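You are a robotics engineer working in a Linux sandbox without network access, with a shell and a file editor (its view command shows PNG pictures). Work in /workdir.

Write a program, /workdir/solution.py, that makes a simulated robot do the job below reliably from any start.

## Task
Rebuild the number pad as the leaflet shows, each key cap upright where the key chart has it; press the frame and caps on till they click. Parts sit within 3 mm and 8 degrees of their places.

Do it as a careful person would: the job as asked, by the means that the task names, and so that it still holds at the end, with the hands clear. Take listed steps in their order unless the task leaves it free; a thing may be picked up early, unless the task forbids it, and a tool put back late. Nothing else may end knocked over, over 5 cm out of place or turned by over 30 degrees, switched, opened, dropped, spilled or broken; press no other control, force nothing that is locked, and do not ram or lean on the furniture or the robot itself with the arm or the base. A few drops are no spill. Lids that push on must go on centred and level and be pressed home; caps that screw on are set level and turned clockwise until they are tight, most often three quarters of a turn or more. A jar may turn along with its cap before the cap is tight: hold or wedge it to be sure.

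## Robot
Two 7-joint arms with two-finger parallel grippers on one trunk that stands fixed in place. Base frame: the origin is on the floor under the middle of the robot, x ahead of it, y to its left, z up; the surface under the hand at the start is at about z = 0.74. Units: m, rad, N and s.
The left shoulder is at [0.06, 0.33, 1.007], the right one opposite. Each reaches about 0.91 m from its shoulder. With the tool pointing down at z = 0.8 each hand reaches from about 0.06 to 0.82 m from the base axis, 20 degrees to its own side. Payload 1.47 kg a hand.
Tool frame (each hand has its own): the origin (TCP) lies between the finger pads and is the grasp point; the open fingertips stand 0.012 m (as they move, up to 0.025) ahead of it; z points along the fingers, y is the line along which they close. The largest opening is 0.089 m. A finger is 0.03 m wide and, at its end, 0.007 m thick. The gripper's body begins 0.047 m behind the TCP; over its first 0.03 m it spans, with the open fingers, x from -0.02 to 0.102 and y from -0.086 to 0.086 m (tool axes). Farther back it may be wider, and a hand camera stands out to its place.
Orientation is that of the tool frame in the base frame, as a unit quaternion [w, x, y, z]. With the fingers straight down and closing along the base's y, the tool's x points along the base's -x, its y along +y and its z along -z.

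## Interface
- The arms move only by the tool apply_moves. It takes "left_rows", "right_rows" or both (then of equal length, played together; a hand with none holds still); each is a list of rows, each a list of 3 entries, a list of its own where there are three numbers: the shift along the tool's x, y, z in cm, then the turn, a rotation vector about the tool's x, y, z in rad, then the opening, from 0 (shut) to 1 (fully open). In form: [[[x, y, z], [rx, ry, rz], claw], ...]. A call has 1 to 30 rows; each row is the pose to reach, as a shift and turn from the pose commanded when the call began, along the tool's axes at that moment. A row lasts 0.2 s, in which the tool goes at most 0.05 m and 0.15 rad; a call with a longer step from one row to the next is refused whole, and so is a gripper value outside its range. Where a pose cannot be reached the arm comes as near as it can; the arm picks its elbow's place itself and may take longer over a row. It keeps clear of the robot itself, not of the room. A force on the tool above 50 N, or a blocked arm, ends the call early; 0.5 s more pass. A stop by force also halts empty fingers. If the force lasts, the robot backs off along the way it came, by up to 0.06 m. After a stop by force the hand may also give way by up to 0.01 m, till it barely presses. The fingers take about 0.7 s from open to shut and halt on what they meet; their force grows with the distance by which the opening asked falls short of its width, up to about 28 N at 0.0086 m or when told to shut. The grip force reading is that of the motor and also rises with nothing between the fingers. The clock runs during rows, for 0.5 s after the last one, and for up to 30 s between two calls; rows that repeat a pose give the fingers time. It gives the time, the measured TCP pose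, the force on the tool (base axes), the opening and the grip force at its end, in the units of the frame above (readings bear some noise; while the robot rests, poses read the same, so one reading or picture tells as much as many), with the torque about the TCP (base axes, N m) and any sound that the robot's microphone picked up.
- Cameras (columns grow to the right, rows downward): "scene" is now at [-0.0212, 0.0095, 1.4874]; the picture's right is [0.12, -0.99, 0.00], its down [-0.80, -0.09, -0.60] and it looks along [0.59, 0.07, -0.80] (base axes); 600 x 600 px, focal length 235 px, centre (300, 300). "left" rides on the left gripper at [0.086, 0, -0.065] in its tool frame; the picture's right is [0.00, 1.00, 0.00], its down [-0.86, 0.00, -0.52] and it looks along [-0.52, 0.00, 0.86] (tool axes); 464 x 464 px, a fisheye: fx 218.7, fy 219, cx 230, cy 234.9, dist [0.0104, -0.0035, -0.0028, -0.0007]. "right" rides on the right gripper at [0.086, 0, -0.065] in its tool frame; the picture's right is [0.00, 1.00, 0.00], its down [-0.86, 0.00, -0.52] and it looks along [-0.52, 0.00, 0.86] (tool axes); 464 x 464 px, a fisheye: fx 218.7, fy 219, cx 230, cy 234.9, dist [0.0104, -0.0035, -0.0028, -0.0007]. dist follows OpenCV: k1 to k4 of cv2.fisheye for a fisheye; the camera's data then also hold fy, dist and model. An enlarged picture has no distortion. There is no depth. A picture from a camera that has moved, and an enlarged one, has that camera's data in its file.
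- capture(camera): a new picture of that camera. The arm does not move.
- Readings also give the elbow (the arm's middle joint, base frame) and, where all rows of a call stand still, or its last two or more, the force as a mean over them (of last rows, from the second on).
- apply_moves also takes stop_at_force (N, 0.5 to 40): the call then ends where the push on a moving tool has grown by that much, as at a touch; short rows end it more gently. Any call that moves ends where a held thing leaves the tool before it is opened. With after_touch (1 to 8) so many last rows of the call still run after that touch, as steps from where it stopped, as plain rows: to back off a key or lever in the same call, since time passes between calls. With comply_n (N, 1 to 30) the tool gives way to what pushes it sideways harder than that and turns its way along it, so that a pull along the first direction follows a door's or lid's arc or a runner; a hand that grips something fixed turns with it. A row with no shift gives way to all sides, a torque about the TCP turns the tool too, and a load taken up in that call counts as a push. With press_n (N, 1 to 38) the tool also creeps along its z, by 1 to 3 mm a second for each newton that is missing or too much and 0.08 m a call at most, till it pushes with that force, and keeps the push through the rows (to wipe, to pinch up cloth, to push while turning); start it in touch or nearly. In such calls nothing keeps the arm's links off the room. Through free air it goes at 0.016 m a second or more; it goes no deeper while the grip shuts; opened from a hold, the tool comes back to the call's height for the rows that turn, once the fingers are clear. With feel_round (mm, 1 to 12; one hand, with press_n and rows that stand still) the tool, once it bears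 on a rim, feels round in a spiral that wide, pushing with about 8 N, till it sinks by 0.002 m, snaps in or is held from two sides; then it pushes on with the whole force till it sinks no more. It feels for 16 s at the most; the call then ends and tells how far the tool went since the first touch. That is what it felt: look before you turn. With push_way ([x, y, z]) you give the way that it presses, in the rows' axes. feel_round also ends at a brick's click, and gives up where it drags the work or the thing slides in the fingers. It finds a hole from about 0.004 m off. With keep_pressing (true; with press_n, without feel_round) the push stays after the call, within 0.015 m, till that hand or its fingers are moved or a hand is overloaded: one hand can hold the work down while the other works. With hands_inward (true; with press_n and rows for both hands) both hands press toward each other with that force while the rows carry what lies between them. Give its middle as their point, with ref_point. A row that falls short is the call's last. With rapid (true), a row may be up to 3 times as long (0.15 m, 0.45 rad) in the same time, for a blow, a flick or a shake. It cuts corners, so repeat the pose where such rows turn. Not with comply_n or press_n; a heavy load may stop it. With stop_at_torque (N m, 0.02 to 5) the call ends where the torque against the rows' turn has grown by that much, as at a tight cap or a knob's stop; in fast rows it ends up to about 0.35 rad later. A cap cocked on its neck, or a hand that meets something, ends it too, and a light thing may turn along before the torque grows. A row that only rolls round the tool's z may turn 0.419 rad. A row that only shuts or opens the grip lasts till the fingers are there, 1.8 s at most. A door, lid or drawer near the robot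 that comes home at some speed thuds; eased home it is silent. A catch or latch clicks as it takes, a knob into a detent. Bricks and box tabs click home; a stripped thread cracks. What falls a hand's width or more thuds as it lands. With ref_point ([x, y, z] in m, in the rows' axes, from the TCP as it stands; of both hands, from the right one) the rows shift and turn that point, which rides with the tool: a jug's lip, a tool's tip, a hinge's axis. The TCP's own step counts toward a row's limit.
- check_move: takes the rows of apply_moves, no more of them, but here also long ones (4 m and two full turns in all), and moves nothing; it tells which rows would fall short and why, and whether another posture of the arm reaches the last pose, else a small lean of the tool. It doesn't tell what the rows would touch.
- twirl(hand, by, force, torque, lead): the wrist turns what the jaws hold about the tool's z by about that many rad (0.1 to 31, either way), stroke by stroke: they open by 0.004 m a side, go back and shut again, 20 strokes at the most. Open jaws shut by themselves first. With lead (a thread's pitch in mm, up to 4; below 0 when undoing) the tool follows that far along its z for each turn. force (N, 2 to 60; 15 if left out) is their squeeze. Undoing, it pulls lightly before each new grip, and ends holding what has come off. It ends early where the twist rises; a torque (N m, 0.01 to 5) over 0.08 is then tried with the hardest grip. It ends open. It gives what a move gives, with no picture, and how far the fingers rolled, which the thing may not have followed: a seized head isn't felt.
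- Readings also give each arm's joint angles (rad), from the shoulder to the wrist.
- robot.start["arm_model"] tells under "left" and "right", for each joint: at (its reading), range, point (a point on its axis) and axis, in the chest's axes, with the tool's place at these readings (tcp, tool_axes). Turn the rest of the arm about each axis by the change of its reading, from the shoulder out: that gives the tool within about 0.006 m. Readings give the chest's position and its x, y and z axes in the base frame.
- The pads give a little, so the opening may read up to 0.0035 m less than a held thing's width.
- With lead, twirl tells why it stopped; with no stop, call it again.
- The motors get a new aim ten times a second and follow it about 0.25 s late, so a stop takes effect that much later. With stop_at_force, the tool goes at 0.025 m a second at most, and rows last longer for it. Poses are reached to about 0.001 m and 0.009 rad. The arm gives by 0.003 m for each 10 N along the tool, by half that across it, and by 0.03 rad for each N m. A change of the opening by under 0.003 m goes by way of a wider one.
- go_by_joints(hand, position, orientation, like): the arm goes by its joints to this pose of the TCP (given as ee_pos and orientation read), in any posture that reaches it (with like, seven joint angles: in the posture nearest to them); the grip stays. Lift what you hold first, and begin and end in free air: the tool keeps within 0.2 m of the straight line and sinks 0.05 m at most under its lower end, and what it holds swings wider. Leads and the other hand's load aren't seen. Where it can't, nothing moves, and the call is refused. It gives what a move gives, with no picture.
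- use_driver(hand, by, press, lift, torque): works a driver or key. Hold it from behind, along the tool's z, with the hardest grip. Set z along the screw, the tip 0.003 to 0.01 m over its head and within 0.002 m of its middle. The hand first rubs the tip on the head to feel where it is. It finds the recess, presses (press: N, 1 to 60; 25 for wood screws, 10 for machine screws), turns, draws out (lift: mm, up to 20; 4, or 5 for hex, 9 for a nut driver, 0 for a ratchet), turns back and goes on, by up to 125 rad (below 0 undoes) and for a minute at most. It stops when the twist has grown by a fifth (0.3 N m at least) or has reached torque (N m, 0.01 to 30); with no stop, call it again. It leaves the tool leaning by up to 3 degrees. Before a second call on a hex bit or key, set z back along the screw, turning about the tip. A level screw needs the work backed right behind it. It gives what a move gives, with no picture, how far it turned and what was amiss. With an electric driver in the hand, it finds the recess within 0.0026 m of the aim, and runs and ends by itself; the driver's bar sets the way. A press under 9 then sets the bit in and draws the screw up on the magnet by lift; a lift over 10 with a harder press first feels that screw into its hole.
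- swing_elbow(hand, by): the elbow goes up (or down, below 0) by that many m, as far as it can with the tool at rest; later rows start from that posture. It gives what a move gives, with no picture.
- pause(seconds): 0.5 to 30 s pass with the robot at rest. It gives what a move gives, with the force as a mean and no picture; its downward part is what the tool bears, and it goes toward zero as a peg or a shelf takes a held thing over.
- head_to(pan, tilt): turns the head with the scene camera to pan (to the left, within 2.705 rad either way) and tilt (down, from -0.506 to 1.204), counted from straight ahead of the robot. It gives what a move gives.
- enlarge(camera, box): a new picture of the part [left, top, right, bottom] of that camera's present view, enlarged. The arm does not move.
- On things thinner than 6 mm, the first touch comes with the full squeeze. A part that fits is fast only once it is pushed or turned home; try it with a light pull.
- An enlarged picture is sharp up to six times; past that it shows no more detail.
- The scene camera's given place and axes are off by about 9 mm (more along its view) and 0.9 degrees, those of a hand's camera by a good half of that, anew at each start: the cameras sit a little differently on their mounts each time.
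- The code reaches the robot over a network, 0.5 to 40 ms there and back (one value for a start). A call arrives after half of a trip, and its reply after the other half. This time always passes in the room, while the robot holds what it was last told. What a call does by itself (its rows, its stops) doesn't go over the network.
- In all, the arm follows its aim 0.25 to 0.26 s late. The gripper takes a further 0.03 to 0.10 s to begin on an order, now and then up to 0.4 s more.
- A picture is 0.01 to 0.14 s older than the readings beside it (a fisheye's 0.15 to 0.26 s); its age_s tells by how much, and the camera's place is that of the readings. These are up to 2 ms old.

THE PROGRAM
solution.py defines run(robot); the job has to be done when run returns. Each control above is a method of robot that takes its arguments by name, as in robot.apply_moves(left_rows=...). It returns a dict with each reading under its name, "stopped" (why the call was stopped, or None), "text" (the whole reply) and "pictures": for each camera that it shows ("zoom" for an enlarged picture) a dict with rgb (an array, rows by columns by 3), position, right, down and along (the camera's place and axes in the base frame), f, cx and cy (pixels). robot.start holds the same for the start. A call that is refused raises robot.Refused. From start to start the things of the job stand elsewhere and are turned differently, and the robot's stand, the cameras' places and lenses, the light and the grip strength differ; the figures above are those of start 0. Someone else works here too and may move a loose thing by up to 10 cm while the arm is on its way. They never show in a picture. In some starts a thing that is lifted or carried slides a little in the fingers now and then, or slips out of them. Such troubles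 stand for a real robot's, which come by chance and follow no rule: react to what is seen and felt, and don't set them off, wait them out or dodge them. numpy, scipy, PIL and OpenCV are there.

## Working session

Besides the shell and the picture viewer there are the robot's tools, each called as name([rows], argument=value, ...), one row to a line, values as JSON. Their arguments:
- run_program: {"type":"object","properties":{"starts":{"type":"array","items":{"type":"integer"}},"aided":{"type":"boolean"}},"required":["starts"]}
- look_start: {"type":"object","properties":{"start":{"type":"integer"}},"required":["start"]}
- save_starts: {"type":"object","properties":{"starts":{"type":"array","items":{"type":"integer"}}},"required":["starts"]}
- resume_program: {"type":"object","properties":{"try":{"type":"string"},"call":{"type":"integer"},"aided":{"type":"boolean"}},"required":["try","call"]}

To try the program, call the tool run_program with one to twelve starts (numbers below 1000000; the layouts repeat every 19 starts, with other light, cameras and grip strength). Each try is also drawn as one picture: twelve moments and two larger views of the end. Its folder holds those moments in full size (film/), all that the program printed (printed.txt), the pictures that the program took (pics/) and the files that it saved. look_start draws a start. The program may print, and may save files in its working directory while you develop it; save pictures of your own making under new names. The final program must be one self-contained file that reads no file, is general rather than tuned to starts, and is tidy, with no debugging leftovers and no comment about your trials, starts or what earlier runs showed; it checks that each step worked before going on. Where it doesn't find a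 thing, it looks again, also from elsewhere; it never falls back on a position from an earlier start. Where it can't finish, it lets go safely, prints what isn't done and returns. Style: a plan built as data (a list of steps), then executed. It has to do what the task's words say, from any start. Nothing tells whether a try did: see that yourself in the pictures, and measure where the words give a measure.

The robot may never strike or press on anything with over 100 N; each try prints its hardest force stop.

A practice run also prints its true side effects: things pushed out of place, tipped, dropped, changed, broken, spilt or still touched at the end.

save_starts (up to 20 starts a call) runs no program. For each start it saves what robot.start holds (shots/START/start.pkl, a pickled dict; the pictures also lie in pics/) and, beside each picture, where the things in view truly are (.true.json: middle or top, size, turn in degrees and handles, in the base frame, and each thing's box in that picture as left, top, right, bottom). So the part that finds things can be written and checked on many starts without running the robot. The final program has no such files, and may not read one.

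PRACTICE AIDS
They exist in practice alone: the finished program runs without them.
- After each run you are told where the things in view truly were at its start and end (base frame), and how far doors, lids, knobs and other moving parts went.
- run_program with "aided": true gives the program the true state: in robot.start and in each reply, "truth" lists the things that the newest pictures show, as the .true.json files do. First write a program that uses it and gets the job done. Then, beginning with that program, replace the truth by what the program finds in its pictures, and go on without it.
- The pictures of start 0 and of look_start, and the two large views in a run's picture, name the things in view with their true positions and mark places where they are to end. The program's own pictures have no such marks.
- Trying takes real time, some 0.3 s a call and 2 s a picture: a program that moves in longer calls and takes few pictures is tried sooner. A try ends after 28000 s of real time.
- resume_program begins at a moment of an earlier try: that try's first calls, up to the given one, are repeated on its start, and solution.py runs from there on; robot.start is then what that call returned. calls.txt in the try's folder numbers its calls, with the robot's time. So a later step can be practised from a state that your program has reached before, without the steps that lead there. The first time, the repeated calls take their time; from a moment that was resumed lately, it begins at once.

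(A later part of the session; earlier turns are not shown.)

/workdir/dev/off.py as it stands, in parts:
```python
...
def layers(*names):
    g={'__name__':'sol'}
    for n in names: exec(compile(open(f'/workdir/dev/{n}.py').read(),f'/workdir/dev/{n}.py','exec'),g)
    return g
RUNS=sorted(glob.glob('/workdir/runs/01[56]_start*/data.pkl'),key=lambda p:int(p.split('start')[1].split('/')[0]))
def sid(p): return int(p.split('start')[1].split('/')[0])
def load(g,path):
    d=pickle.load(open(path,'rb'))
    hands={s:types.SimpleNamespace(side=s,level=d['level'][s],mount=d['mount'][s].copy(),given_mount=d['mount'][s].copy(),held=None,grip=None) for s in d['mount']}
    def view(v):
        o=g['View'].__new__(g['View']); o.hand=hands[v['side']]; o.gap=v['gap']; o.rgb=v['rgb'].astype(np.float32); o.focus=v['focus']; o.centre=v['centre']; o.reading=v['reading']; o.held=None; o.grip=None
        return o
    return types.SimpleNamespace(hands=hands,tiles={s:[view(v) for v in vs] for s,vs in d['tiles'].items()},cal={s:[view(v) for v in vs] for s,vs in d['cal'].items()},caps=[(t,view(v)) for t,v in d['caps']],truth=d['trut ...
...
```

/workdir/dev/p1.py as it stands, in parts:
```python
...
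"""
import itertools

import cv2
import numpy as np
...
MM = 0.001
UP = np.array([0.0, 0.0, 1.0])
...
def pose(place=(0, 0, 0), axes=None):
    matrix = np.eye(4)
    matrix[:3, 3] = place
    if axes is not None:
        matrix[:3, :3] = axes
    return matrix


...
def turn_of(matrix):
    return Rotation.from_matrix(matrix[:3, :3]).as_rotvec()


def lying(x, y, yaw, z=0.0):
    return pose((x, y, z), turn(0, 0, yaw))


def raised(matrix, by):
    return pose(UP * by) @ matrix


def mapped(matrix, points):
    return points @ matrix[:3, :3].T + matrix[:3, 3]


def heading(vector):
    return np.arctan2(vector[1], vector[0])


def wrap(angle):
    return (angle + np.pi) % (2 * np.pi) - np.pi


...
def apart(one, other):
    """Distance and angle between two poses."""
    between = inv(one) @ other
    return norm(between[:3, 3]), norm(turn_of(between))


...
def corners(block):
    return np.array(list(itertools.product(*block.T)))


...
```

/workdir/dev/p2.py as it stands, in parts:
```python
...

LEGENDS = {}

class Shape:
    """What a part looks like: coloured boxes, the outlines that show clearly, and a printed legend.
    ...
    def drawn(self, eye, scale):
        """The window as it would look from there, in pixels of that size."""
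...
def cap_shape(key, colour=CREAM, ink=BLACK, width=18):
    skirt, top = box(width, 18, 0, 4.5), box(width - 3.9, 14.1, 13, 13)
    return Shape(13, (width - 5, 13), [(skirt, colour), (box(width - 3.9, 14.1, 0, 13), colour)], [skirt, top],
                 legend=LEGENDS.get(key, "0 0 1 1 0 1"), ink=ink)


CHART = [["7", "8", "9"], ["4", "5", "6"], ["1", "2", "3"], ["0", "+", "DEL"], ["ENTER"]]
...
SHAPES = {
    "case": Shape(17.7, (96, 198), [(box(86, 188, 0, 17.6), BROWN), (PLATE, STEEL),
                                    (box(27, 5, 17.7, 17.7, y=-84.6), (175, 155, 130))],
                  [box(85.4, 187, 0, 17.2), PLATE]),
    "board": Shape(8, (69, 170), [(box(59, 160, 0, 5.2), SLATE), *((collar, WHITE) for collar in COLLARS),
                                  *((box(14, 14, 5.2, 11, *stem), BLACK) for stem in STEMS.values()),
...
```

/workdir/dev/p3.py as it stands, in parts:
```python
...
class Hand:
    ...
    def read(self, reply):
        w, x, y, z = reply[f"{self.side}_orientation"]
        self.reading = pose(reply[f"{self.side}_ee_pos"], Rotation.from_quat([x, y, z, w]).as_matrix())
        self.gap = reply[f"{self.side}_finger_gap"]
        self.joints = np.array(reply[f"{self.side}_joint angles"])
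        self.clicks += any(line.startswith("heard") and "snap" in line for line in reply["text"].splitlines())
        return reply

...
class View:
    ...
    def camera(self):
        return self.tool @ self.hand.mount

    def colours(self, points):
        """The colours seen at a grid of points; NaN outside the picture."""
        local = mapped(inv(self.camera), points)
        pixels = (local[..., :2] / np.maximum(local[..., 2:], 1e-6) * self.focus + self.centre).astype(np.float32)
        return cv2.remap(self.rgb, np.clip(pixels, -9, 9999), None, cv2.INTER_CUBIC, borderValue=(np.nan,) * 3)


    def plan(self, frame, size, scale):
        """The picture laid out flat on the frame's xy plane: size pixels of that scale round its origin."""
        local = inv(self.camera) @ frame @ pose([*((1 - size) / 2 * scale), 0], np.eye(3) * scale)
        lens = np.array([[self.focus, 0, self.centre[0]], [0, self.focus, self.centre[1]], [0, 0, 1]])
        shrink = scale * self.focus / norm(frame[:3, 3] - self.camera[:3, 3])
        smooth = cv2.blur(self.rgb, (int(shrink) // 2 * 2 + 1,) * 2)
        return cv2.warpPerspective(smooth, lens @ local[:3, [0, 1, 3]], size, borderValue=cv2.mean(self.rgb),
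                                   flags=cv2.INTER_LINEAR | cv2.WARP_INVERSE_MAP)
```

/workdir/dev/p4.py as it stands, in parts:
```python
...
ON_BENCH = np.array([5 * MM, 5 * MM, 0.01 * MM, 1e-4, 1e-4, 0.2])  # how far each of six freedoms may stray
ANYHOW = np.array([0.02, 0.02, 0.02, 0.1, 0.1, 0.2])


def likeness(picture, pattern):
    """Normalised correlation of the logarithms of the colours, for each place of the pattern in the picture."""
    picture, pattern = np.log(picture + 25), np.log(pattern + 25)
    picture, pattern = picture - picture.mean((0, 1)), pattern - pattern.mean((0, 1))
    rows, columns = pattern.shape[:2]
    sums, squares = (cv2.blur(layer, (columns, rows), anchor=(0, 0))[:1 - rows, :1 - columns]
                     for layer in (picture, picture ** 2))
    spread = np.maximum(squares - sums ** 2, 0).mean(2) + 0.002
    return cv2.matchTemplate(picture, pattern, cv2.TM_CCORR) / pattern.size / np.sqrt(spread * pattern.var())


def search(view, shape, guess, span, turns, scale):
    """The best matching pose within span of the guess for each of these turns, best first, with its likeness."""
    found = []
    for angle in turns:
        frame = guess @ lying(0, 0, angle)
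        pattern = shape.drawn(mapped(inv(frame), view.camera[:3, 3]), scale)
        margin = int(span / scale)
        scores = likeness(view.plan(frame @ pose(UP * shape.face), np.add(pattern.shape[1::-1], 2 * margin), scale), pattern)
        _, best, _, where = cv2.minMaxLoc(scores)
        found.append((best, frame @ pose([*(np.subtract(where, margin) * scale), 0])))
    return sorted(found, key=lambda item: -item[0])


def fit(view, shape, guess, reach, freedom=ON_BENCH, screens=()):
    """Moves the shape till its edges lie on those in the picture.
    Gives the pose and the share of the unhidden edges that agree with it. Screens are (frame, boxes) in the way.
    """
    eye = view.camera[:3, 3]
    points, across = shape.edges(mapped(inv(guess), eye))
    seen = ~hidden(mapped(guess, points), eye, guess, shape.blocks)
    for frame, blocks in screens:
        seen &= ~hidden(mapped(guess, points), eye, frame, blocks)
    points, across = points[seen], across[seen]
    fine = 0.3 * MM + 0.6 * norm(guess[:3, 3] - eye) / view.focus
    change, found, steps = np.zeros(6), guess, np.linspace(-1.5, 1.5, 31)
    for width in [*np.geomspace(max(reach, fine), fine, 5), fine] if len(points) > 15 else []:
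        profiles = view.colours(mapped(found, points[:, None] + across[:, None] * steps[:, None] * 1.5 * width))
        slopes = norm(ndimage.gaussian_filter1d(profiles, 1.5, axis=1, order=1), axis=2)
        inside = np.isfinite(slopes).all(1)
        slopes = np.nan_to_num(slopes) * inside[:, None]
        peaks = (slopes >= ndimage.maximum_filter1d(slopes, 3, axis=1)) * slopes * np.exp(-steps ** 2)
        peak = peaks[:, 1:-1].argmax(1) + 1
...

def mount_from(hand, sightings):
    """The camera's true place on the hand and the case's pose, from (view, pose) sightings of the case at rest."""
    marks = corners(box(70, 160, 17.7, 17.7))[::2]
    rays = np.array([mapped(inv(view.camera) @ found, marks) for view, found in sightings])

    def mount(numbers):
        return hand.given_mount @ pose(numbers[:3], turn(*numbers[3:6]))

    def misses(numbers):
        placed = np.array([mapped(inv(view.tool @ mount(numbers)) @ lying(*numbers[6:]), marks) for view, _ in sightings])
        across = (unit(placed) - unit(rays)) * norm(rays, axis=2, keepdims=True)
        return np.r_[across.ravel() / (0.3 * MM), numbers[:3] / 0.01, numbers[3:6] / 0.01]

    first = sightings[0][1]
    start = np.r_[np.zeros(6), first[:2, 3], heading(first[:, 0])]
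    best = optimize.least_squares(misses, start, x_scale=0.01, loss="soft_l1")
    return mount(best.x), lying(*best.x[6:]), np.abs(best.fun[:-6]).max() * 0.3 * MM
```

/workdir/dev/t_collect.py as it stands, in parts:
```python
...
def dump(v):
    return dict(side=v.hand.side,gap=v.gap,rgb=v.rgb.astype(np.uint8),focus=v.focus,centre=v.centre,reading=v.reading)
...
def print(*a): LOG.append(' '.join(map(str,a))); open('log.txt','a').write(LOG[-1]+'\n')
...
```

```bash
cd /workdir; cat > /tmp/a.py <<'EOF'
import sys; sys.path.insert(0,'/workdir/dev')
from off import *
g=layers('p1','p2','p3','p4'); globals().update(g)
M={};R=[]
plate=Shape(17.7,(96,198),SHAPES['case'].boxes,[PLATE])
for p in RUNS:
    d=load(g,p); t=[t for t in d.truth if t['name']=='keypad case'][0]; T=lying(*t['centre'][:2],np.radians(t['yaw']))
    for side,h in d.hands.items():
        t0=time.time(); S=[];info=[]
        V=d.cal[side]
        for v in V:
            sc,P=max((search(v,SHAPES['case'],raised(T,dz),0.03,np.radians([-3,0,3]),2*MM)[0] for dz in np.linspace(-0.03,0.03,7)),key=lambda a:a[0])
            P,sh=fit(v,SHAPES['case'],P,5*MM,ANYHOW); S.append((v,P)); info+=[sh]
        for it in range(2):
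            h.mount,C,res=mount_from(h,S)
            F=[fit(v,SHAPES['case'] if it==0 else plate,C,(3 if it==0 else 1.5)*MM,ANYHOW) for v in V]; S=[(v,f[0]) for v,f in zip(V,F)]
        m,C,res=mount_from(h,S); D=inv(h.given_mount)@m; h.mount=m; M[sid(p),side]=m
        Ps=[fit(v,plate,T,2*MM)[0] for v in d.cal[side]]
        E=np.array([(P-T)[:2,3] for P in Ps])*1000
        if res>0.4e-3 or min(info)<0.9: print(sid(p),side[0],np.round(info,2),np.round([f[1] for f in F],2),'res %.2f'%(res*1000),(D[:3,3]*1000).round(1),(turn_of(D)*1000).round(0),'err',E.mean(0).round(1),np.ptp(E,axis=0).round(1),round(np.degrees(heading(C[:,0]))-t['yaw'],1))
pickle.dump(M,open('/workdir/dev/mounts.pkl','wb'))
# glyphs
KEYS=[k for r in CHART for k in r]
def crop(v,P,w,s=0.1*MM): return v.plan(P@pose(UP*0.013),np.array([int(w/s),int(0.016/s)]),s)
data=[]
for p in RUNS:
    d=load(g,p); d.hands['left'].mount=M[sid(p),'left']
    for i,(t,v) in enumerate(d.caps):
        if v.focus<1000: continue
        T=lying(*t['centre'][:2],np.radians(t['yaw'])); sh=SHAPES['ENTER' if max(t['size'])>0.04 else '7']
        best=max((fit(v,sh,T@lying(dx,dy,0),1.2*MM) for dx in (-2e-3,0,2e-3) for dy in (-2e-3,0,2e-3)),key=lambda a:a[1])
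        data.append((sid(p),i,v,best[0],best[1],(best[0]-T)[:2,3]*1000,sh))
print(len(data),np.percentile([x[4] for x in data],[0,10,50]),np.percentile([norm(x[5]) for x in data],[50,90,100]))
pickle.dump([(s,i,crop(v,P,sh.size[0]-0.002),q,norm(v.camera[:3,3]-P[:3,3])/v.focus) for s,i,v,P,q,e,sh in data],open('/tmp/crops.pkl','wb'))
C=[cv2.resize(crop(v,P,0.016),(64,64),interpolation=cv2.INTER_AREA) for s,i,v,P,q,e,sh in data]; C+=[C[0]*0]*(-len(C)%20)
cv2.imwrite('/tmp/m.png',np.vstack([np.hstack(C[i:i+20]) for i in range(0,len(C),20)])[...,::-1].clip(0,255).astype(np.uint8))
EOF
python3 /tmp/a.py
```

```text
23 r [1.   1.   0.84 1.  ] [1. 1. 1. 1.] res 0.16 [-1.6  2.3 -5.5] [-4.  6.  4.] err [ 0.2 -0.2] [0.1 0.2] -0.2
28 r [0.93 1.   0.99 1.  ] [1. 1. 1. 1.] res 0.43 [  3.2  -2.7 -12.7] [-5. -1. -1.] err [ 0.6 -0.2] [0.1 0.1] -0.2
31 r [0.96 1.   1.   1.  ] [1. 1. 1. 1.] res 0.42 [1.5 7.6 4.3] [ 1. -1. -1.] err [0.  0.2] [0.3 0.1] 0.5
36 r [0.95 1.   1.   0.96] [1. 1. 1. 1.] res 0.72 [ 4.8  1.3 -8.7] [-9. -0. -0.] err [-0.3 -0.7] [0.5 0.2] -0.2
36 l [0.98 1.   1.   0.93] [1. 1. 1. 1.] res 0.46 [-0.5  0.1 -3.8] [-1. -2. -1.] err [ 0.  -0.2] [0.7 0.3] 0.3
76 [0.8    0.9    0.9714] [0.8255 1.605  2.5371]
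```

View /tmp/m.png

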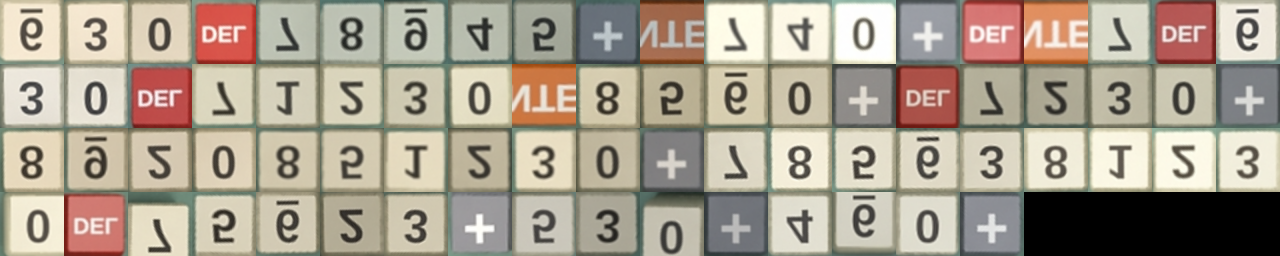

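```bash
cd /workdir; python3 - <<'EOF'
s=open('dev/p3.py').read()
s=s.replace('''        shrink = scale * self.focus / norm(frame[:3, 3] - self.camera[:3, 3])
        smooth = cv2.blur(self.rgb, (int(shrink) // 2 * 2 + 1,) * 2)
''','''        smooth = cv2.blur(self.rgb, (int(scale / self.grain(frame)) // 2 * 2 + 1,) * 2)
''')
s=s.replace('''    def colours(self, points):''','''    def grain(self, frame):
        """How wide a pixel is at the frame's origin."""
        return max((inv(self.camera) @ frame)[2, 3], 0.05) / self.focus

    def colours(self, points):''')
open('dev/p3.py','w').write(s)
s=open('dev/p4.py').read()
s=s.replace("0.6 * norm(guess[:3, 3] - eye) / view.focus","0.6 * view.grain(guess)")
open('dev/p4.py','w').write(s)
EOF
cat > /tmp/a.py <<'EOF'
import sys; sys.path.insert(0,'/workdir/dev')
from off import *
g=layers('p1','p2','p3','p4'); globals().update(g)
M=pickle.load(open('dev/mounts.pkl','rb'))
KEYS=[k for r in CHART for k in r]
def crop(v,P,w,h=0.016,s=0.1*MM): return v.plan(P@pose(UP*0.013),np.array([round(w/s),round(h/s)]),s)
data=[]
for p in RUNS:
    d=load(g,p); d.hands['left'].mount=M[sid(p),'left']
    for i,(t,v) in enumerate(d.caps):
        T=lying(*t['centre'][:2],np.radians(t['yaw'])); sh=SHAPES['ENTER' if max(t['size'])>0.04 else '7']
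        best=max((fit(v,sh,T@lying(dx,dy,0),1.2*MM) for dx in (-1e-3,0,1e-3) for dy in (-1e-3,0,1e-3)),key=lambda a:a[1])
        w=sh.size[0]-0.005
        im=crop(v,best[0],w,0.013).astype(np.float64); ch=im[...,1]
        b=np.median(np.r_[ch[8:-8,8:14].ravel(),ch[8:-8,-14:-8].ravel(),ch[6:10].ravel()]); dev=ch-b; c=dev[10:-10,8:-8]
        ext=np.percentile(c,98) if np.percentile(c,97)>-np.percentile(c,3) else np.percentile(c,2)
        data.append(dict(s=sid(p),i=i,im=(dev/ext).astype(np.float32),q=best[1],grain=v.grain(T),P=best[0],t=t))
ref=[x for x in data if x['s']==21]
def ncc(a,b,m=12):
    if a.shape!=b.shape: return -1,(0,0)
    r=cv2.matchTemplate(cv2.copyMakeBorder(a,m,m,m,m,cv2.BORDER_REPLICATE),b[8:-8,8:-8],cv2.TM_CCOEFF_NORMED); _,mx,_,w=cv2.minMaxLoc(r); return mx,np.subtract(w,m+8)
refs={k:x['im'] for k,x in zip(KEYS,ref)}
for it in range(3):
    acc={k:[] for k in KEYS}
    for x in data:
        k=max(KEYS,key=lambda k:ncc(x['im'],refs[k])[0]); sc,sft=ncc(x['im'],refs[k]); x['key']=k
        if sc>0.85 and x['grain']<0.37e-3: acc[k].append((x['im'],sft))
    for k in KEYS:
        med=np.median([s for _,s in acc[k]],0)
        refs[k]=np.mean([ndimage.shift(im,(med-s)[::-1],order=1,mode='nearest') for im,s in acc[k] if norm(s-med)<5],0).astype(np.float32)
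        if it==2: print(k,len(acc[k]),np.percentile([norm(s-med) for _,s in acc[k]],[50,90,100]).round(1))
print([ (s,len({x['key'] for x in data if x['s']==s})) for s in sorted({x['s'] for x in data})])
pickle.dump({(x['s'],x['i']):x['key'] for x in data},open('dev/keys.pkl','wb'))
L={};V=[]
for k in KEYS:
    im=cv2.resize(refs[k],None,fx=4,fy=4,interpolation=cv2.INTER_CUBIC); im[:24]=0;im[-24:]=0;im[:,:16]=0;im[:,-16:]=0
    cs,_=cv2.findContours((im>0.55).astype(np.uint8),cv2.RETR_LIST,cv2.CHAIN_APPROX_NONE)
    rings=[np.round((cv2.approxPolyDP(c,8,True)[:,0]+0.5-np.array(im.shape[::-1])/2)/4).astype(int) for c in cs if cv2.contourArea(c)>300]
    L[k]='/'.join(' '.join(map(str,r.ravel())) for r in rings)
    vis=cv2.cvtColor((im*200).clip(0,255).astype(np.uint8),cv2.COLOR_GRAY2BGR); cv2.polylines(vis,[(r*4+np.array(im.shape[::-1])//2).astype(np.int32) for r in rings],True,(0,0,255),2); V.append(cv2.resize(vis[::-1],None,fx=0.4,fy=0.4,interpolation=cv2.INTER_AREA))
a=np.hstack(V[:7]); b=np.hstack(V[7:]); W=max(a.shape[1],b.shape[1])
cv2.imwrite('/tmp/m.png',np.vstack([np.pad(x,((0,0),(0,W-x.shape[1]),(0,0))) for x in (a,b)]))
import textwrap
txt='LEGENDS = {  # outlines in tenths of a mm: x y x y ..., with a slash between rings\n'
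for k in KEYS:
    lines=textwrap.wrap(L[k],104,break_on_hyphens=False,drop_whitespace=False); head=f'    "{k}": '
    txt+=head+('\n'+' '*len(head)).join(f'"{l}"' for l in lines)+',\n'
txt+='}'
open('dev/legends.txt','w').write(txt); print(len(txt.splitlines()))
EOF
python3 /tmp/a.py
```

```text
7 6 [1. 1. 1.]
8 5 [1. 1. 1.]
9 1 [0. 0. 0.]
4 2 [1. 1. 1.]
5 6 [0.  0.5 1. ]
6 7 [0.  1.2 1.4]
1 2 [0. 0. 0.]
2 7 [0. 1. 1.]
3 8 [0.  0.3 1. ]
0 10 [0. 1. 1.]
+ 6 [0.  1.4 1.4]
DEL 5 [1. 1. 1.]
ENTER 3 [0.  0.8 1. ]
[(3, 13), (19, 13), (20, 13), (21, 13), (22, 13), (23, 13), (24, 13), (25, 13), (26, 13), (27, 13), (28, 13), (29, 13), (30, 13), (31, 13), (36, 13)]
34
```

View /tmp/m.png

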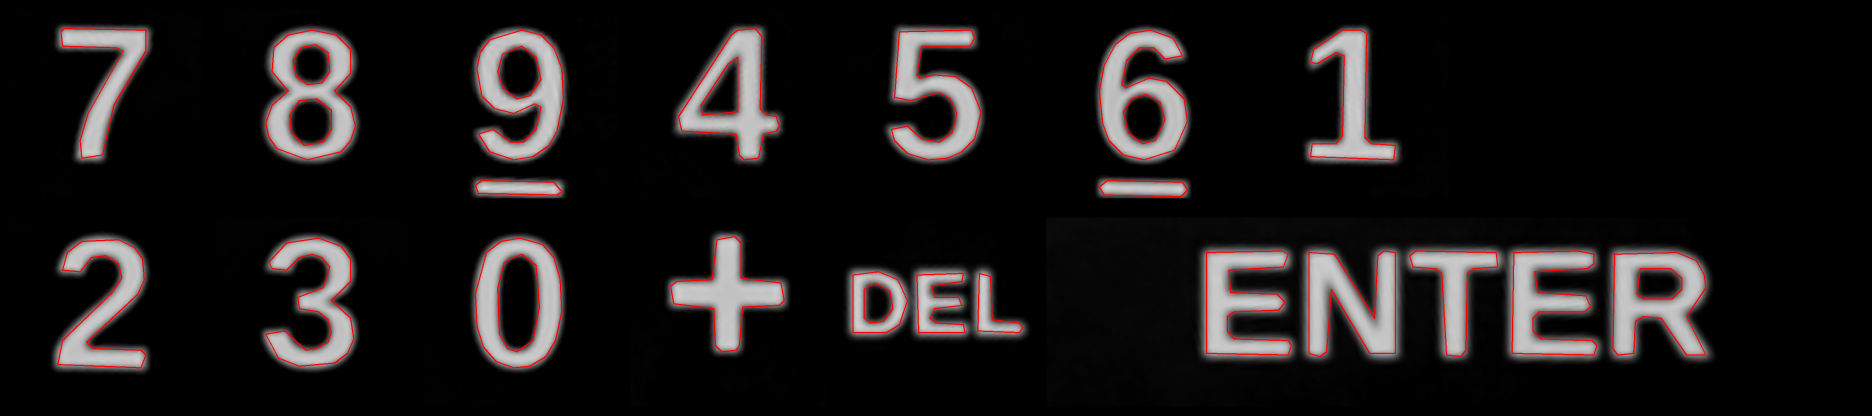

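```bash
cd /workdir; python3 - <<'EOF'
s=open('dev/p2.py').read()
s=s.replace('LEGENDS = {}',open('dev/legends.txt').read()).replace('LEGENDS.get(key, "0 0 1 1 0 1")','LEGENDS[key]')
open('dev/p2.py','w').write(s)
s=open('dev/p4.py').read()
a=s.index('def search'); b=s.index('def fit')
s=s[:a]+'''def search(view, names, shapes, guess, span, turns, scale):
    """(likeness, name, pose) of the best match within span of the guess for each shape and turn, best first."""
    found, margin = [], int(span / scale)
    for angle in turns:
        frame, plans = guess @ lying(0, 0, angle), {}
        for name in names:
            pattern = shapes[name].drawn(mapped(inv(frame), view.camera[:3, 3]), scale)
            if pattern.shape not in plans:
                plans[pattern.shape] = view.plan(frame @ pose(UP * shapes[name].face), np.add(pattern.shape[1::-1], 2 * margin), scale)
            _, best, _, where = cv2.minMaxLoc(likeness(plans[pattern.shape], pattern))
            found.append((best, name, frame @ pose([*(np.subtract(where, margin) * scale), 0])))
    return sorted(found, key=lambda item: -item[0])


'''+s[b:]
open('dev/p4.py','w').write(s)
EOF
cat > /tmp/a.py <<'EOF'
import sys; sys.path.insert(0,'/workdir/dev')
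from off import *
g=layers('p1','p2','p3','p4'); globals().update(g)
M=pickle.load(open('dev/mounts.pkl','rb')); K=pickle.load(open('dev/keys.pkl','rb'))
KEYS=[k for r in CHART for k in r]
rows=[]
for p in RUNS[::2]:
    d=load(g,p); d.hands['left'].mount=M[sid(p),'left']
    for i,(t,v) in enumerate(d.caps):
        T=lying(*t['centre'][:2],np.radians(t['yaw'])); t0=time.time()
        G=lying(*(T[:2,3]+np.random.randn(2)*0.003),0)
        F=search(v,KEYS,SHAPES,G,0.012,np.radians(np.arange(0,360,10)),0.4*MM); t1=time.time()-t0
        C=[]
        for sc,k,P in F[:12]:
            if sc<F[0][0]-0.15 or any(k==k2 and apart(P,P2)[1]<0.6 for _,k2,P2 in C): continue
            C.append((sc,k,P))
        R=[]
        for sc,k,P in C:
            Q,sh=fit(v,SHAPES[k],P,0.9*MM); l=search(v,[k],SHAPES,Q,0.25*MM,[0],0.2*MM)[0][0]
            R.append((l*sh,l,sh,sc,k,np.degrees(apart(Q,T)[1]),apart(Q,T)[0]*1000))
        R.sort(reverse=True); b=R[0]; ok=b[4]==K[sid(p),i] and b[5]<5
        rows.append([*b[:4],b[5],b[6],t1])
        if not ok or b[0]<0.75 or (len(R)>1 and R[1][0]>b[0]-0.2): print(sid(p),i,K[sid(p),i],ok,round(v.grain(T)*1000,2),[(r[4],*np.round([r[1],r[2],r[3],r[5]],2).tolist()) for r in R[:3]])
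print(np.percentile(rows,[0,5,50,95,100],axis=0))
EOF
python3 /tmp/a.py
```

```text
3 0 8 True 0.96 [('8', 0.92, 0.97, 0.92, 0.19), ('0', 0.79, 0.97, 0.79, 0.19), ('3', 0.77, 0.97, 0.78, 0.19)]
3 9 3 True 0.31 [('3', 0.96, 0.89, 0.93, 1.43), ('8', 0.85, 0.89, 0.83, 1.43), ('8', 0.77, 0.83, 0.8, 178.86)]
3 10 0 True 0.31 [('0', 0.97, 0.9, 0.96, 0.03), ('8', 0.82, 0.9, 0.82, 0.03), ('0', 0.68, 0.91, 0.93, 179.75)]
20 0 6 True 0.96 [('6', 0.85, 0.98, 0.89, 0.39), ('5', 0.73, 0.98, 0.76, 0.39), ('9', 0.72, 0.98, 0.76, 0.39)]
20 3 8 True 0.6 [('8', 0.94, 0.97, 0.94, 0.75), ('3', 0.81, 0.97, 0.81, 0.75), ('8', 0.56, 0.97, 0.83, 179.51)]
20 4 9 True 0.5 [('9', 0.94, 1.0, 0.95, 1.03), ('0', 0.82, 1.0, 0.82, 1.03), ('0', 0.58, 0.98, 0.83, 178.96)]
20 7 1 True 0.49 [('1', 0.95, 0.98, 0.95, 0.76), ('1', 0.75, 0.98, 0.84, 179.17)]
20 8 3 True 0.37 [('3', 0.96, 0.81, 0.93, 1.22), ('8', 0.85, 0.81, 0.83, 1.22), ('2', 0.77, 0.82, 0.78, 1.19)]
22 0 8 True 1.03 [('8', 0.91, 0.97, 0.91, 1.74), ('3', 0.79, 0.97, 0.8, 1.74), ('0', 0.78, 0.97, 0.78, 1.74)]
22 9 3 True 0.33 [('3', 0.96, 0.89, 0.93, 1.94), ('8', 0.84, 0.89, 0.83, 1.94), ('8', 0.77, 0.88, 0.79, 178.47)]
22 10 0 True 0.33 [('0', 0.97, 0.92, 0.95, 0.73), ('8', 0.82, 0.91, 0.81, 0.39), ('0', 0.68, 0.91, 0.93, 179.55)]
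24 1 3 True 0.64 [('3', 0.95, 0.96, 0.92, 0.02), ('8', 0.84, 0.96, 0.82, 0.02), ('2', 0.77, 0.96, 0.79, 0.02)]
24 4 8 True 0.37 [('8', 0.97, 1.0, 0.96, 0.09), ('3', 0.83, 1.0, 0.84, 0.09), ('8', 0.47, 1.0, 0.87, 179.91)]
24 8 1 True 0.43 [('1', 0.97, 0.84, 0.93, 1.24), ('1', 0.73, 0.86, 0.8, 179.43)]
24 10 0 True 0.34 [('0', 0.97, 0.94, 0.94, 0.93), ('8', 0.82, 0.94, 0.81, 0.93), ('0', 0.68, 0.95, 0.94, 179.05)]
26 2 8 True 0.39 [('8', 0.97, 0.99, 0.95, 0.74), ('3', 0.82, 0.99, 0.82, 0.74), ('8', 0.45, 0.99, 0.87, 179.26)]
26 5 6 True 0.55 [('6', 0.96, 1.0, 0.91, 0.45), ('8', 0.77, 1.0, 0.78, 1.12), ('9', 0.82, 0.9, 0.83, 179.64)]
26 8 3 True 0.39 [('3', 0.96, 1.0, 0.94, 0.05), ('8', 0.84, 1.0, 0.84, 0.05), ('8', 0.4, 1.0, 0.8, 179.96)]
26 9 0 True 0.36 [('0', 0.97, 0.89, 0.96, 1.31), ('8', 0.81, 0.89, 0.82, 1.31), ('0', 0.68, 0.9, 0.91, 178.23)]
28 2 8 True 0.34 [('8', 0.96, 0.97, 0.96, 0.24), ('3', 0.81, 0.97, 0.83, 0.24), ('8', 0.45, 0.97, 0.86, 179.77)]
28 5 6 True 0.33 [('6', 0.96, 0.94, 0.94, 0.66), ('9', 0.79, 0.89, 0.8, 178.92)]
28 8 3 True 0.35 [('3', 0.96, 0.8, 0.94, 0.43), ('8', 0.85, 0.8, 0.84, 0.43), ('8', 0.74, 0.68, 0.79, 170.81)]
28 9 0 True 0.4 [('0', 0.97, 0.91, 0.95, 0.1), ('8', 0.81, 0.91, 0.81, 0.1), ('0', 0.66, 0.91, 0.95, 179.39)]
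30 2 8 True 0.37 [('8', 0.97, 0.98, 0.94, 0.63), ('3', 0.83, 0.98, 0.81, 0.63), ('0', 0.59, 0.98, 0.8, 179.36)]
30 8 3 True 0.33 [('3', 0.95, 1.0, 0.92, 0.87), ('8', 0.85, 1.0, 0.81, 0.87), ('2', 0.78, 1.0, 0.78, 0.87)]
30 9 0 True 0.42 [('0', 0.97, 1.0, 0.95, 0.62), ('8', 0.81, 1.0, 0.81, 0.62), ('0', 0.67, 1.0, 0.96, 179.35)]
36 1 8 True 0.5 [('8', 0.96, 0.96, 0.93, 1.7), ('3', 0.83, 0.96, 0.8, 1.69), ('0', 0.79, 0.96, 0.78, 1.69)]
36 5 6 True 0.34 [('6', 0.97, 0.86, 0.95, 1.61), ('9', 0.82, 0.89, 0.83, 179.47)]
36 8 3 True 0.41 [('3', 0.96, 0.91, 0.96, 1.27), ('8', 0.85, 0.91, 0.85, 1.27)]
36 9 0 True 0.34 [('0', 0.97, 0.9, 0.95, 1.6), ('8', 0.81, 0.91, 0.82, 1.26), ('0', 0.66, 0.91, 0.9, 178.76)]
[[0.7517 0.853  0.8    0.6918 0.0006 0.0687 0.821 ]
 [0.8241 0.892  0.8663 0.8465 0.034  0.2473 0.8479]
 [0.9174 0.9589 0.9841 0.9315 0.6762 1.0385 0.9483]
 [0.9685 0.9701 1.     0.9607 1.6104 1.8822 1.0069]
 [0.9718 0.9748 1.     0.9659 1.9436 2.9877 1.0278]]
```

```bash
cd /workdir; python3 - <<'EOF'
s=open('dev/p4.py').read()
a=s.index('def search'); b=s.index('def fit')
s=s[:a]+'''def search(view, shapes, guess, span, turns, scale):
    """The best match within span of the guess for each of the named shapes and turns, best first."""
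    found, margin = [], int(span / scale)
    for angle in turns:
        frame, plans = guess @ lying(0, 0, angle), {}
        for name, shape in shapes.items():
            pattern = shape.drawn(mapped(inv(frame), view.camera[:3, 3]), scale)
            size = (pattern.shape[1] + 2 * margin, pattern.shape[0] + 2 * margin)
            if size not in plans:
                plans[size] = view.plan(frame @ pose(UP * shape.face), np.array(size), scale)
            _, best, _, where = cv2.minMaxLoc(likeness(plans[size], pattern))
            found.append(Match(best, name, frame @ pose([*(np.subtract(where, margin) * scale), 0])))
    return sorted(found, key=lambda match: -match.score)


'''+s[b:]
a=s.index('def mount_from')
s=s[:a]+'''def recognise(view, shapes, guess, span, turns, freedom=ON_BENCH, screens=()):
    """Which of the shapes lies near the guess, and exactly where; None if none of them does."""
    printed = all(shape.legend for shape in shapes.values())
    scale = 0.4 * MM if printed else 1.5 * MM
    rough, tried, fitted = search(view, shapes, guess, span, turns, scale), [], []
    for score, name, place in rough:
        if score < max(rough[0].score - 0.15, 0.3) or len(tried) == 6:
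            break
        if not any(name == other.name and apart(place, other.place)[1] < 0.6 for other in tried):
            tried.append(Match(score, name, place))
            place, share = fit(view, shapes[name], place, 2.5 * scale, freedom, screens)
            score = search(view, {name: shapes[name]}, place, 0.6 * scale, [0], scale / 2)[0].score
            if share > 0.55 and score > (0.75 if printed else 0.4):
                fitted.append(Match(score + share * (0.2 if printed else 1), name, place))
    return max(fitted, key=lambda match: match.score, default=None)


'''+s[a:]
s=s.replace('''ANYHOW = np.array([0.02, 0.02, 0.02, 0.1, 0.1, 0.2])
''','''ANYHOW = np.array([0.02, 0.02, 0.02, 0.1, 0.1, 0.2])
ALL_ROUND = np.radians(np.arange(0, 360, 9))
NEARLY = np.radians([-6, -3, 0, 3, 6])

Match = namedtuple("Match", "score name place")
''')
open('dev/p4.py','w').write(s)
s=open('dev/p1.py').read()
s=s.replace('import itertools\n','import itertools\nfrom collections import namedtuple\n')
open('dev/p1.py','w').write(s)
EOF
cat > dev/p5.py <<'EOF'


# ------------------------------------------------------------------------------------------- bench

CELL = 2.5 * MM
CORNER = np.array([0.31, -0.52, 0.0])  # of the mapped part of the bench
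CELLS = np.array([256, 416])
TALL, LOW = 0.30, 0.04  # heights allowed for the leaflets and walls, and for other things lying about


class Bench:
    """What is known of the bench: where the parts lie, and what else is in the way."""

    def __init__(self):
        self.shapes = dict(SHAPES)  # the case's shape grows as parts are fitted to it
        self.places = {}
        self.seen_free = np.zeros(CELLS[::-1], bool)
        self.room = np.full((1, 1, 1), 1.0)

    @staticmethod
    def covered(view):
        """The cells in which this view shows something other than the mat, or nothing."""
        grid = np.stack(np.meshgrid(*map(np.arange, CELLS), [0]), -1)[:, :, 0] * CELL + CORNER
        red, green, blue = np.log(np.maximum(cv2.blur(view.colours(grid), (1, 1)), 0) + 8).transpose(2, 0, 1)
        near = norm(grid[..., :2] - view.camera[:2, 3] + [0.08, 0], axis=2) < 0.2
        hues = np.stack([green - red, green - blue], -1)
        mat = np.nanmedian(hues[near], axis=0)
        return ~(np.abs(hues - mat) < [0.17, 0.22]).all(2)

    def outlines(self, view, names):
        """The cells that these parts hide in the view."""
        mask, eye = np.zeros(CELLS[::-1], np.uint8), view.camera[:3, 3]
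        for name in names:
            points = mapped(self.places[name], corners(self.shapes[name].bounds + np.outer([-1, 1], [3 * MM, 3 * MM, 0])))
            flat = eye + (points - eye) * eye[2] / (eye[2] - points[:, 2:])
            cv2.fillConvexPoly(mask, cv2.convexHull(np.round((flat - CORNER)[:, :2] / CELL).astype(np.int32)), 1)
        return mask > 0

    @staticmethod
    def blobs(mask):
        """Middle and reach of each patch of the mask that could be a cap or a few of them."""
        labels, _ = ndimage.label(ndimage.binary_opening(mask, np.ones((4, 4))))
        patches = [np.argwhere(labels == label)[:, ::-1] * CELL + CORNER[:2] for label in range(1, labels.max() + 1)]
        spans = [norm(patch - patch.mean(0), axis=1).max() for patch in patches]
        return [(patch.mean(0), span) for patch, span in zip(patches, spans) if 7 * MM < span < 0.055]

    def map_room(self):
        """Works out the distance to the nearest foreign thing for the space above the bench.

        Whatever runs out of the map at the back or the sides is tall, and leans back if it faces the robot.
        """
        things = ndimage.binary_opening(~self.seen_free, np.ones((4, 4)))
        broad, _ = ndimage.label(ndimage.binary_opening(things, np.ones((10, 10))))
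        tall = np.isin(broad, np.setdiff1d(np.r_[broad[0], broad[-1], broad[:, -1]], [0]))
        depth = np.cumsum(tall, axis=1) * tall * CELL
        things &= ndimage.binary_dilation(ndimage.binary_opening(things, np.ones((7, 7))), iterations=3)
        heights = np.where(tall, np.minimum(5 * depth, TALL), things * LOW)
        self.heights = heights = ndimage.maximum_filter(heights, (2, 2))[::2, ::2].T
        levels = np.arange(0, TALL + 0.06, 2 * CELL)
        self.room = ndimage.distance_transform_edt(levels >= heights[..., None]) * 2 * CELL - CELL

    def room_at(self, points):
        cells = np.clip(np.round((points - CORNER) / (2 * CELL)).astype(int), 0, np.array(self.room.shape) - 1)
        return self.room[tuple(cells.T)].min()

    def clearance(self, points, *besides):
        """How near the points come to a part other than those named; foreign things count as 6 mm nearer."""
        nearest = self.room_at(points) - 6 * MM
        points = points[points[:, 2] < 0.08]
        for name, place in self.places.items():
            if name not in besides and len(points):
                low, high = self.shapes[name].bounds
                local = mapped(inv(place), points)
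                nearest = min(nearest, norm(local - np.clip(local, low, high), axis=1).min())
        return nearest
EOF
cat > /tmp/a.py <<'EOF'
import sys; sys.path.insert(0,'/workdir/dev')
from off import *
g=layers('p1','p2','p3','p4','p5'); globals().update(g)
M=pickle.load(open('dev/mounts.pkl','rb')); K=pickle.load(open('dev/keys.pkl','rb'))
NAMES={'keypad case':'case','switch board':'board','top frame':'frame'}
out=[];W={}
for p in RUNS:
    d=load(g,p); B=Bench()
    for s in d.hands: d.hands[s].mount=M[sid(p),s]
    for t in d.truth:
        if t['name'] in NAMES: B.places[NAMES[t['name']]]=lying(*t['centre'][:2],np.radians(t['yaw']))
    for i,(t,v) in enumerate(d.caps): B.places[K[sid(p),i]]=lying(*t['centre'][:2],np.radians(t['yaw']))
    V=d.tiles['left'][:4]+d.tiles['right'][:4]+d.tiles['left'][4:]
    info=[]
    for v in V:
        c=B.covered(v); B.seen_free|=~c|B.outlines(v,B.places)
    t0=time.time(); B.map_room(); t1=time.time()-t0
    for n in ('case','board','frame'):
        T=B.places[n]
        def inside(v):
            q=mapped(inv(v.camera),mapped(T,corners(SHAPES[n].bounds))); return np.abs(q[:,:2]/q[:,2:]*v.focus+v.centre-232).max()
        v=min(V,key=inside); t0=time.time()
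        F=search(v,{n:SHAPES[n]},lying(*v.camera[:2,3],0),0.33,np.radians(np.arange(0,180,6)),4*MM); t2=time.time()-t0
        far=[f.score for f in F if apart(f.place,T)[0]>0.03]
        m=recognise(v,{n:SHAPES[n]},F[0].place,0.02,np.r_[NEARLY,NEARLY+np.pi])
        info.append((n,int(inside(v)),round(F[0].score,2),round(apart(F[0].place,T)[0]*1000),round(max(far,default=0),2),m and round(float(m.score),2),m and np.round(np.multiply(apart(m.place,T),[1000,57.3]),1).tolist()))
    print(sid(p),*info,round(t1,1),round(t2,1))
    W[sid(p)]=(B.places,B.seen_free)
    im=np.dstack([(B.heights/0.3*255),(B.heights>0)*120,~B.seen_free[::2,::2].T*120]).astype(np.uint8)[::-1,::-1]
    out.append(cv2.resize(im,None,fx=1.5,fy=1.5,interpolation=cv2.INTER_NEAREST))
pickle.dump(W,open('dev/worlds.pkl','wb'))
cv2.imwrite('/tmp/m.png',np.vstack([np.hstack([np.pad(o,((2,2),(2,2),(0,0)),constant_values=255) for o in out[i:i+5]]) for i in (0,5,10)]))
EOF
python3 /tmp/a.py 2>&1 | grep -v Warn
```

```text
  return fnb._ureduce(a, func=_nanmedian, keepdims=keepdims,
3 ('case', 260, 0.71, 22, 0.56, 1.59, [19.5, 180.0]) ('board', 201, 0.55, 3, 0.25, 1.82, [0.4, 0.3]) ('frame', 174, 0.54, 145, 0.54, 1.04, [143.9, 5.7]) 0.2 0.2
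19 ('case', 261, 0.71, 18, 0.42, 1.62, [15.5, 0.1]) ('board', 254, 0.44, 30, 0.33, 1.62, [27.1, 179.9]) ('frame', 237, 0.7, 1, 0.45, 1.63, [0.5, 0.1]) 0.2 0.2
20 ('case', 181, 0.79, 2, 0.42, 1.81, [0.6, 0.5]) ('board', 224, 0.41, 4, 0.23, 1.73, [1.3, 0.5]) ('frame', 228, 0.54, 1, 0.44, 1.67, [0.9, 0.6]) 0.2 0.2
21 ('case', 247, 0.79, 3, 0.54, 1.79, [0.5, 0.0]) ('board', 232, 0.39, 3, 0.23, 1.8, [0.4, 0.3]) ('frame', 253, 0.62, 1, 0.5, 1.58, [0.9, 0.5]) 0.1 0.2
22 ('case', 257, 0.74, 21, 0.55, 1.65, [17.2, 0.5]) ('board', 204, 0.53, 1, 0.25, 1.82, [0.5, 0.4]) ('frame', 177, 0.53, 2, 0.51, 1.64, [1.4, 0.1]) 0.1 0.2
23 ('case', 257, 0.78, 18, 0.42, 1.6, [15.1, 0.1]) ('board', 253, 0.29, 19, 0.23, 1.53, [1.1, 0.2]) ('frame', 221, 0.63, 2, 0.45, 1.8, [2.3, 0.1]) 0.1 0.2
24 ('case', 263, 0.72, 19, 0.41, 1.58, [14.7, 0.2]) ('board', 261, 0.26, 173, 0.26, None, None) ('frame', 230, 0.67, 2, 0.43, 1.67, [1.2, 0.5]) 0.1 0.3
25 ('case', 246, 0.75, 6, 0.44, 1.81, [1.0, 0.8]) ('board', 230, 0.47, 3, 0.29, 1.84, [1.6, 0.4]) ('frame', 258, 0.61, 5, 0.51, 1.55, [0.9, 0.1]) 0.1 0.2
26 ('case', 256, 0.79, 18, 0.46, 1.59, [15.9, 0.2]) ('board', 221, 0.4, 3, 0.24, 1.76, [1.1, 0.5]) ('frame', 274, 0.45, 192, 0.45, None, None) 0.1 0.2
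27 ('case', 255, 0.79, 14, 0.43, 1.7, [11.8, 0.1]) ('board', 265, 0.28, 174, 0.28, None, None) ('frame', 263, 0.43, 168, 0.43, None, None) 0.1 0.2
28 ('case', 199, 0.79, 4, 0.43, 1.82, [2.0, 0.8]) ('board', 247, 0.35, 17, 0.31, 1.47, [2.4, 0.0]) ('frame', 259, 0.43, 204, 0.43, None, None) 0.1 0.2
29 ('case', 222, 0.71, 4, 0.5, 1.77, [2.0, 0.0]) ('board', 256, 0.47, 29, 0.3, 1.6, [28.2, 180.0]) ('frame', 248, 0.69, 2, 0.52, 1.71, [0.4, 0.0]) 0.2 0.2
30 ('case', 236, 0.84, 2, 0.48, 1.88, [0.9, 0.3]) ('board', 246, 0.34, 28, 0.27, 1.63, [28.0, 180.0]) ('frame', 250, 0.43, 235, 0.43, None, None) 0.2 0.2
31 ('case', 212, 0.66, 6, 0.43, 1.68, [2.2, 0.6]) ('board', 207, 0.56, 2, 0.25, 1.81, [1.4, 0.1]) ('frame', 238, 0.74, 2, 0.55, 1.72, [1.4, 0.2]) 0.1 0.2
36 ('case', 223, 0.66, 4, 0.5, 1.72, [1.6, 0.4]) ('board', 210, 0.48, 1, 0.26, 1.83, [1.2, 0.8]) ('frame', 196, 0.51, 3, 0.4, 1.54, [1.0, 0.1]) 0.2 0.2
```

View /tmp/m.png

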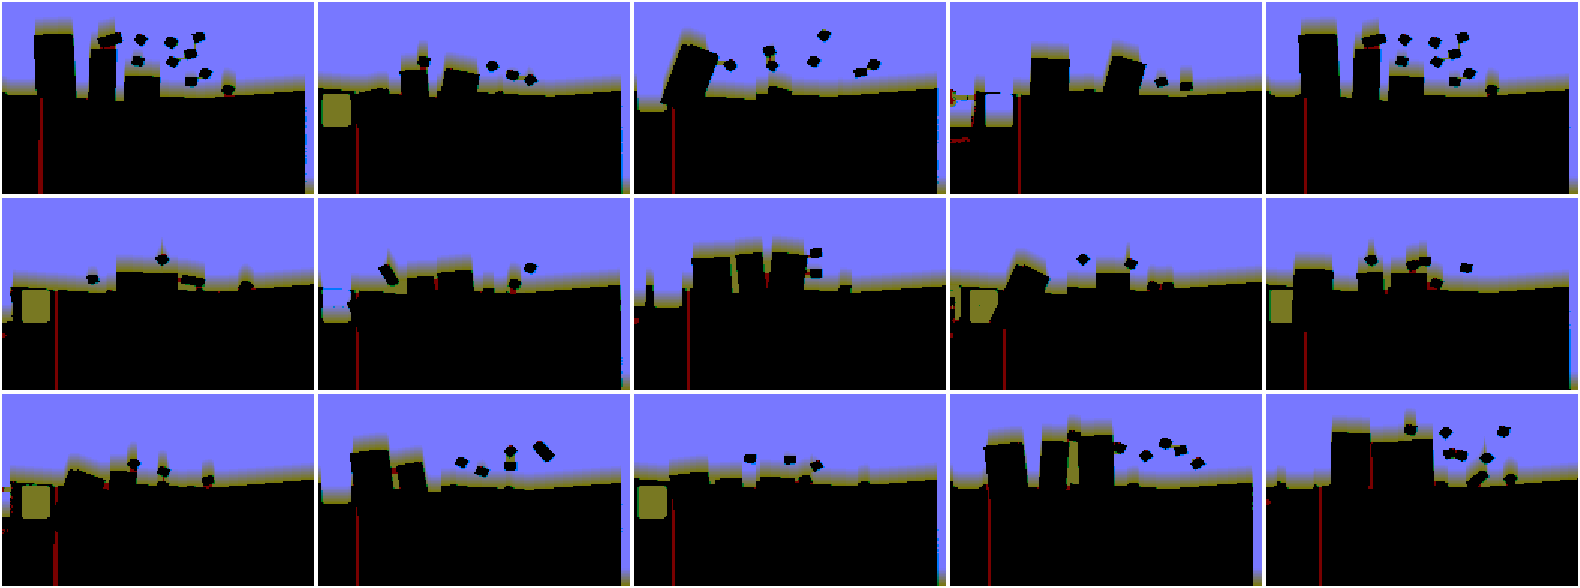

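```bash
cd /workdir; python3 - <<'EOF'
s=open('dev/p5.py').read()
s=s.replace("np.maximum(cv2.blur(view.colours(grid), (1, 1)), 0)","np.maximum(view.colours(grid), 0)")
open('dev/p5.py','w').write(s)
s=open('dev/p4.py').read()
s=s.replace('''    picture, pattern = np.log(picture + 25), np.log(pattern + 25)
''','''    picture, pattern = (cv2.transform(np.log(colours + 25), VIVID) for colours in (picture, pattern))
''').replace('''ALL_ROUND =''','''VIVID = 3 * np.eye(3) - 2 / 3  # hue tells more than brightness
ALL_ROUND =''')
open('dev/p4.py','w').write(s)
EOF
sed -i 's/^    print(sid(p),\*info.*/    print(sid(p),*[i for i in info if i[1]<240])/' /tmp/a.py; python3 /tmp/a.py 2>&1 | grep -v Warn
```

```text
3 ('board', 201, 0.56, 3, 0.23, 1.82, [0.4, 0.3]) ('frame', 174, 0.59, 1, 0.3, 1.62, [1.0, 0.8])
19 ('frame', 237, 0.72, 1, 0.3, 1.63, [0.5, 0.1])
20 ('case', 181, 0.81, 2, 0.31, 1.86, [0.6, 0.5]) ('board', 224, 0.48, 4, 0.26, 1.76, [1.3, 0.5]) ('frame', 228, 0.6, 1, 0.42, 1.64, [0.9, 0.6])
21 ('board', 232, 0.46, 3, 0.23, 1.81, [0.4, 0.3])
22 ('board', 204, 0.56, 1, 0.23, 1.82, [0.5, 0.4]) ('frame', 177, 0.61, 2, 0.31, 1.67, [1.4, 0.1])
23 ('frame', 221, 0.69, 2, 0.29, 1.79, [2.3, 0.1])
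24 ('frame', 230, 0.7, 1, 0.3, 1.65, [1.2, 0.5])
25 ('board', 230, 0.51, 3, 0.27, 1.84, [1.6, 0.4])
26 ('board', 221, 0.47, 3, 0.25, 1.77, [1.1, 0.5])
27
28 ('case', 199, 0.83, 4, 0.33, 1.85, [2.0, 0.8])
29 ('case', 222, 0.78, 4, 0.35, 1.85, [2.0, 0.0])
30 ('case', 236, 0.78, 2, 0.33, 1.76, [0.8, 0.3])
31 ('case', 212, 0.73, 3, 0.33, 1.73, [2.2, 0.6]) ('board', 207, 0.59, 2, 0.23, 1.82, [1.4, 0.1]) ('frame', 238, 0.77, 2, 0.41, 1.71, [1.4, 0.2])
36 ('case', 223, 0.72, 4, 0.33, 1.76, [1.6, 0.4]) ('board', 210, 0.52, 1, 0.28, 1.83, [1.2, 0.8]) ('frame', 196, 0.59, 3, 0.37, 1.55, [1.0, 0.1])
```

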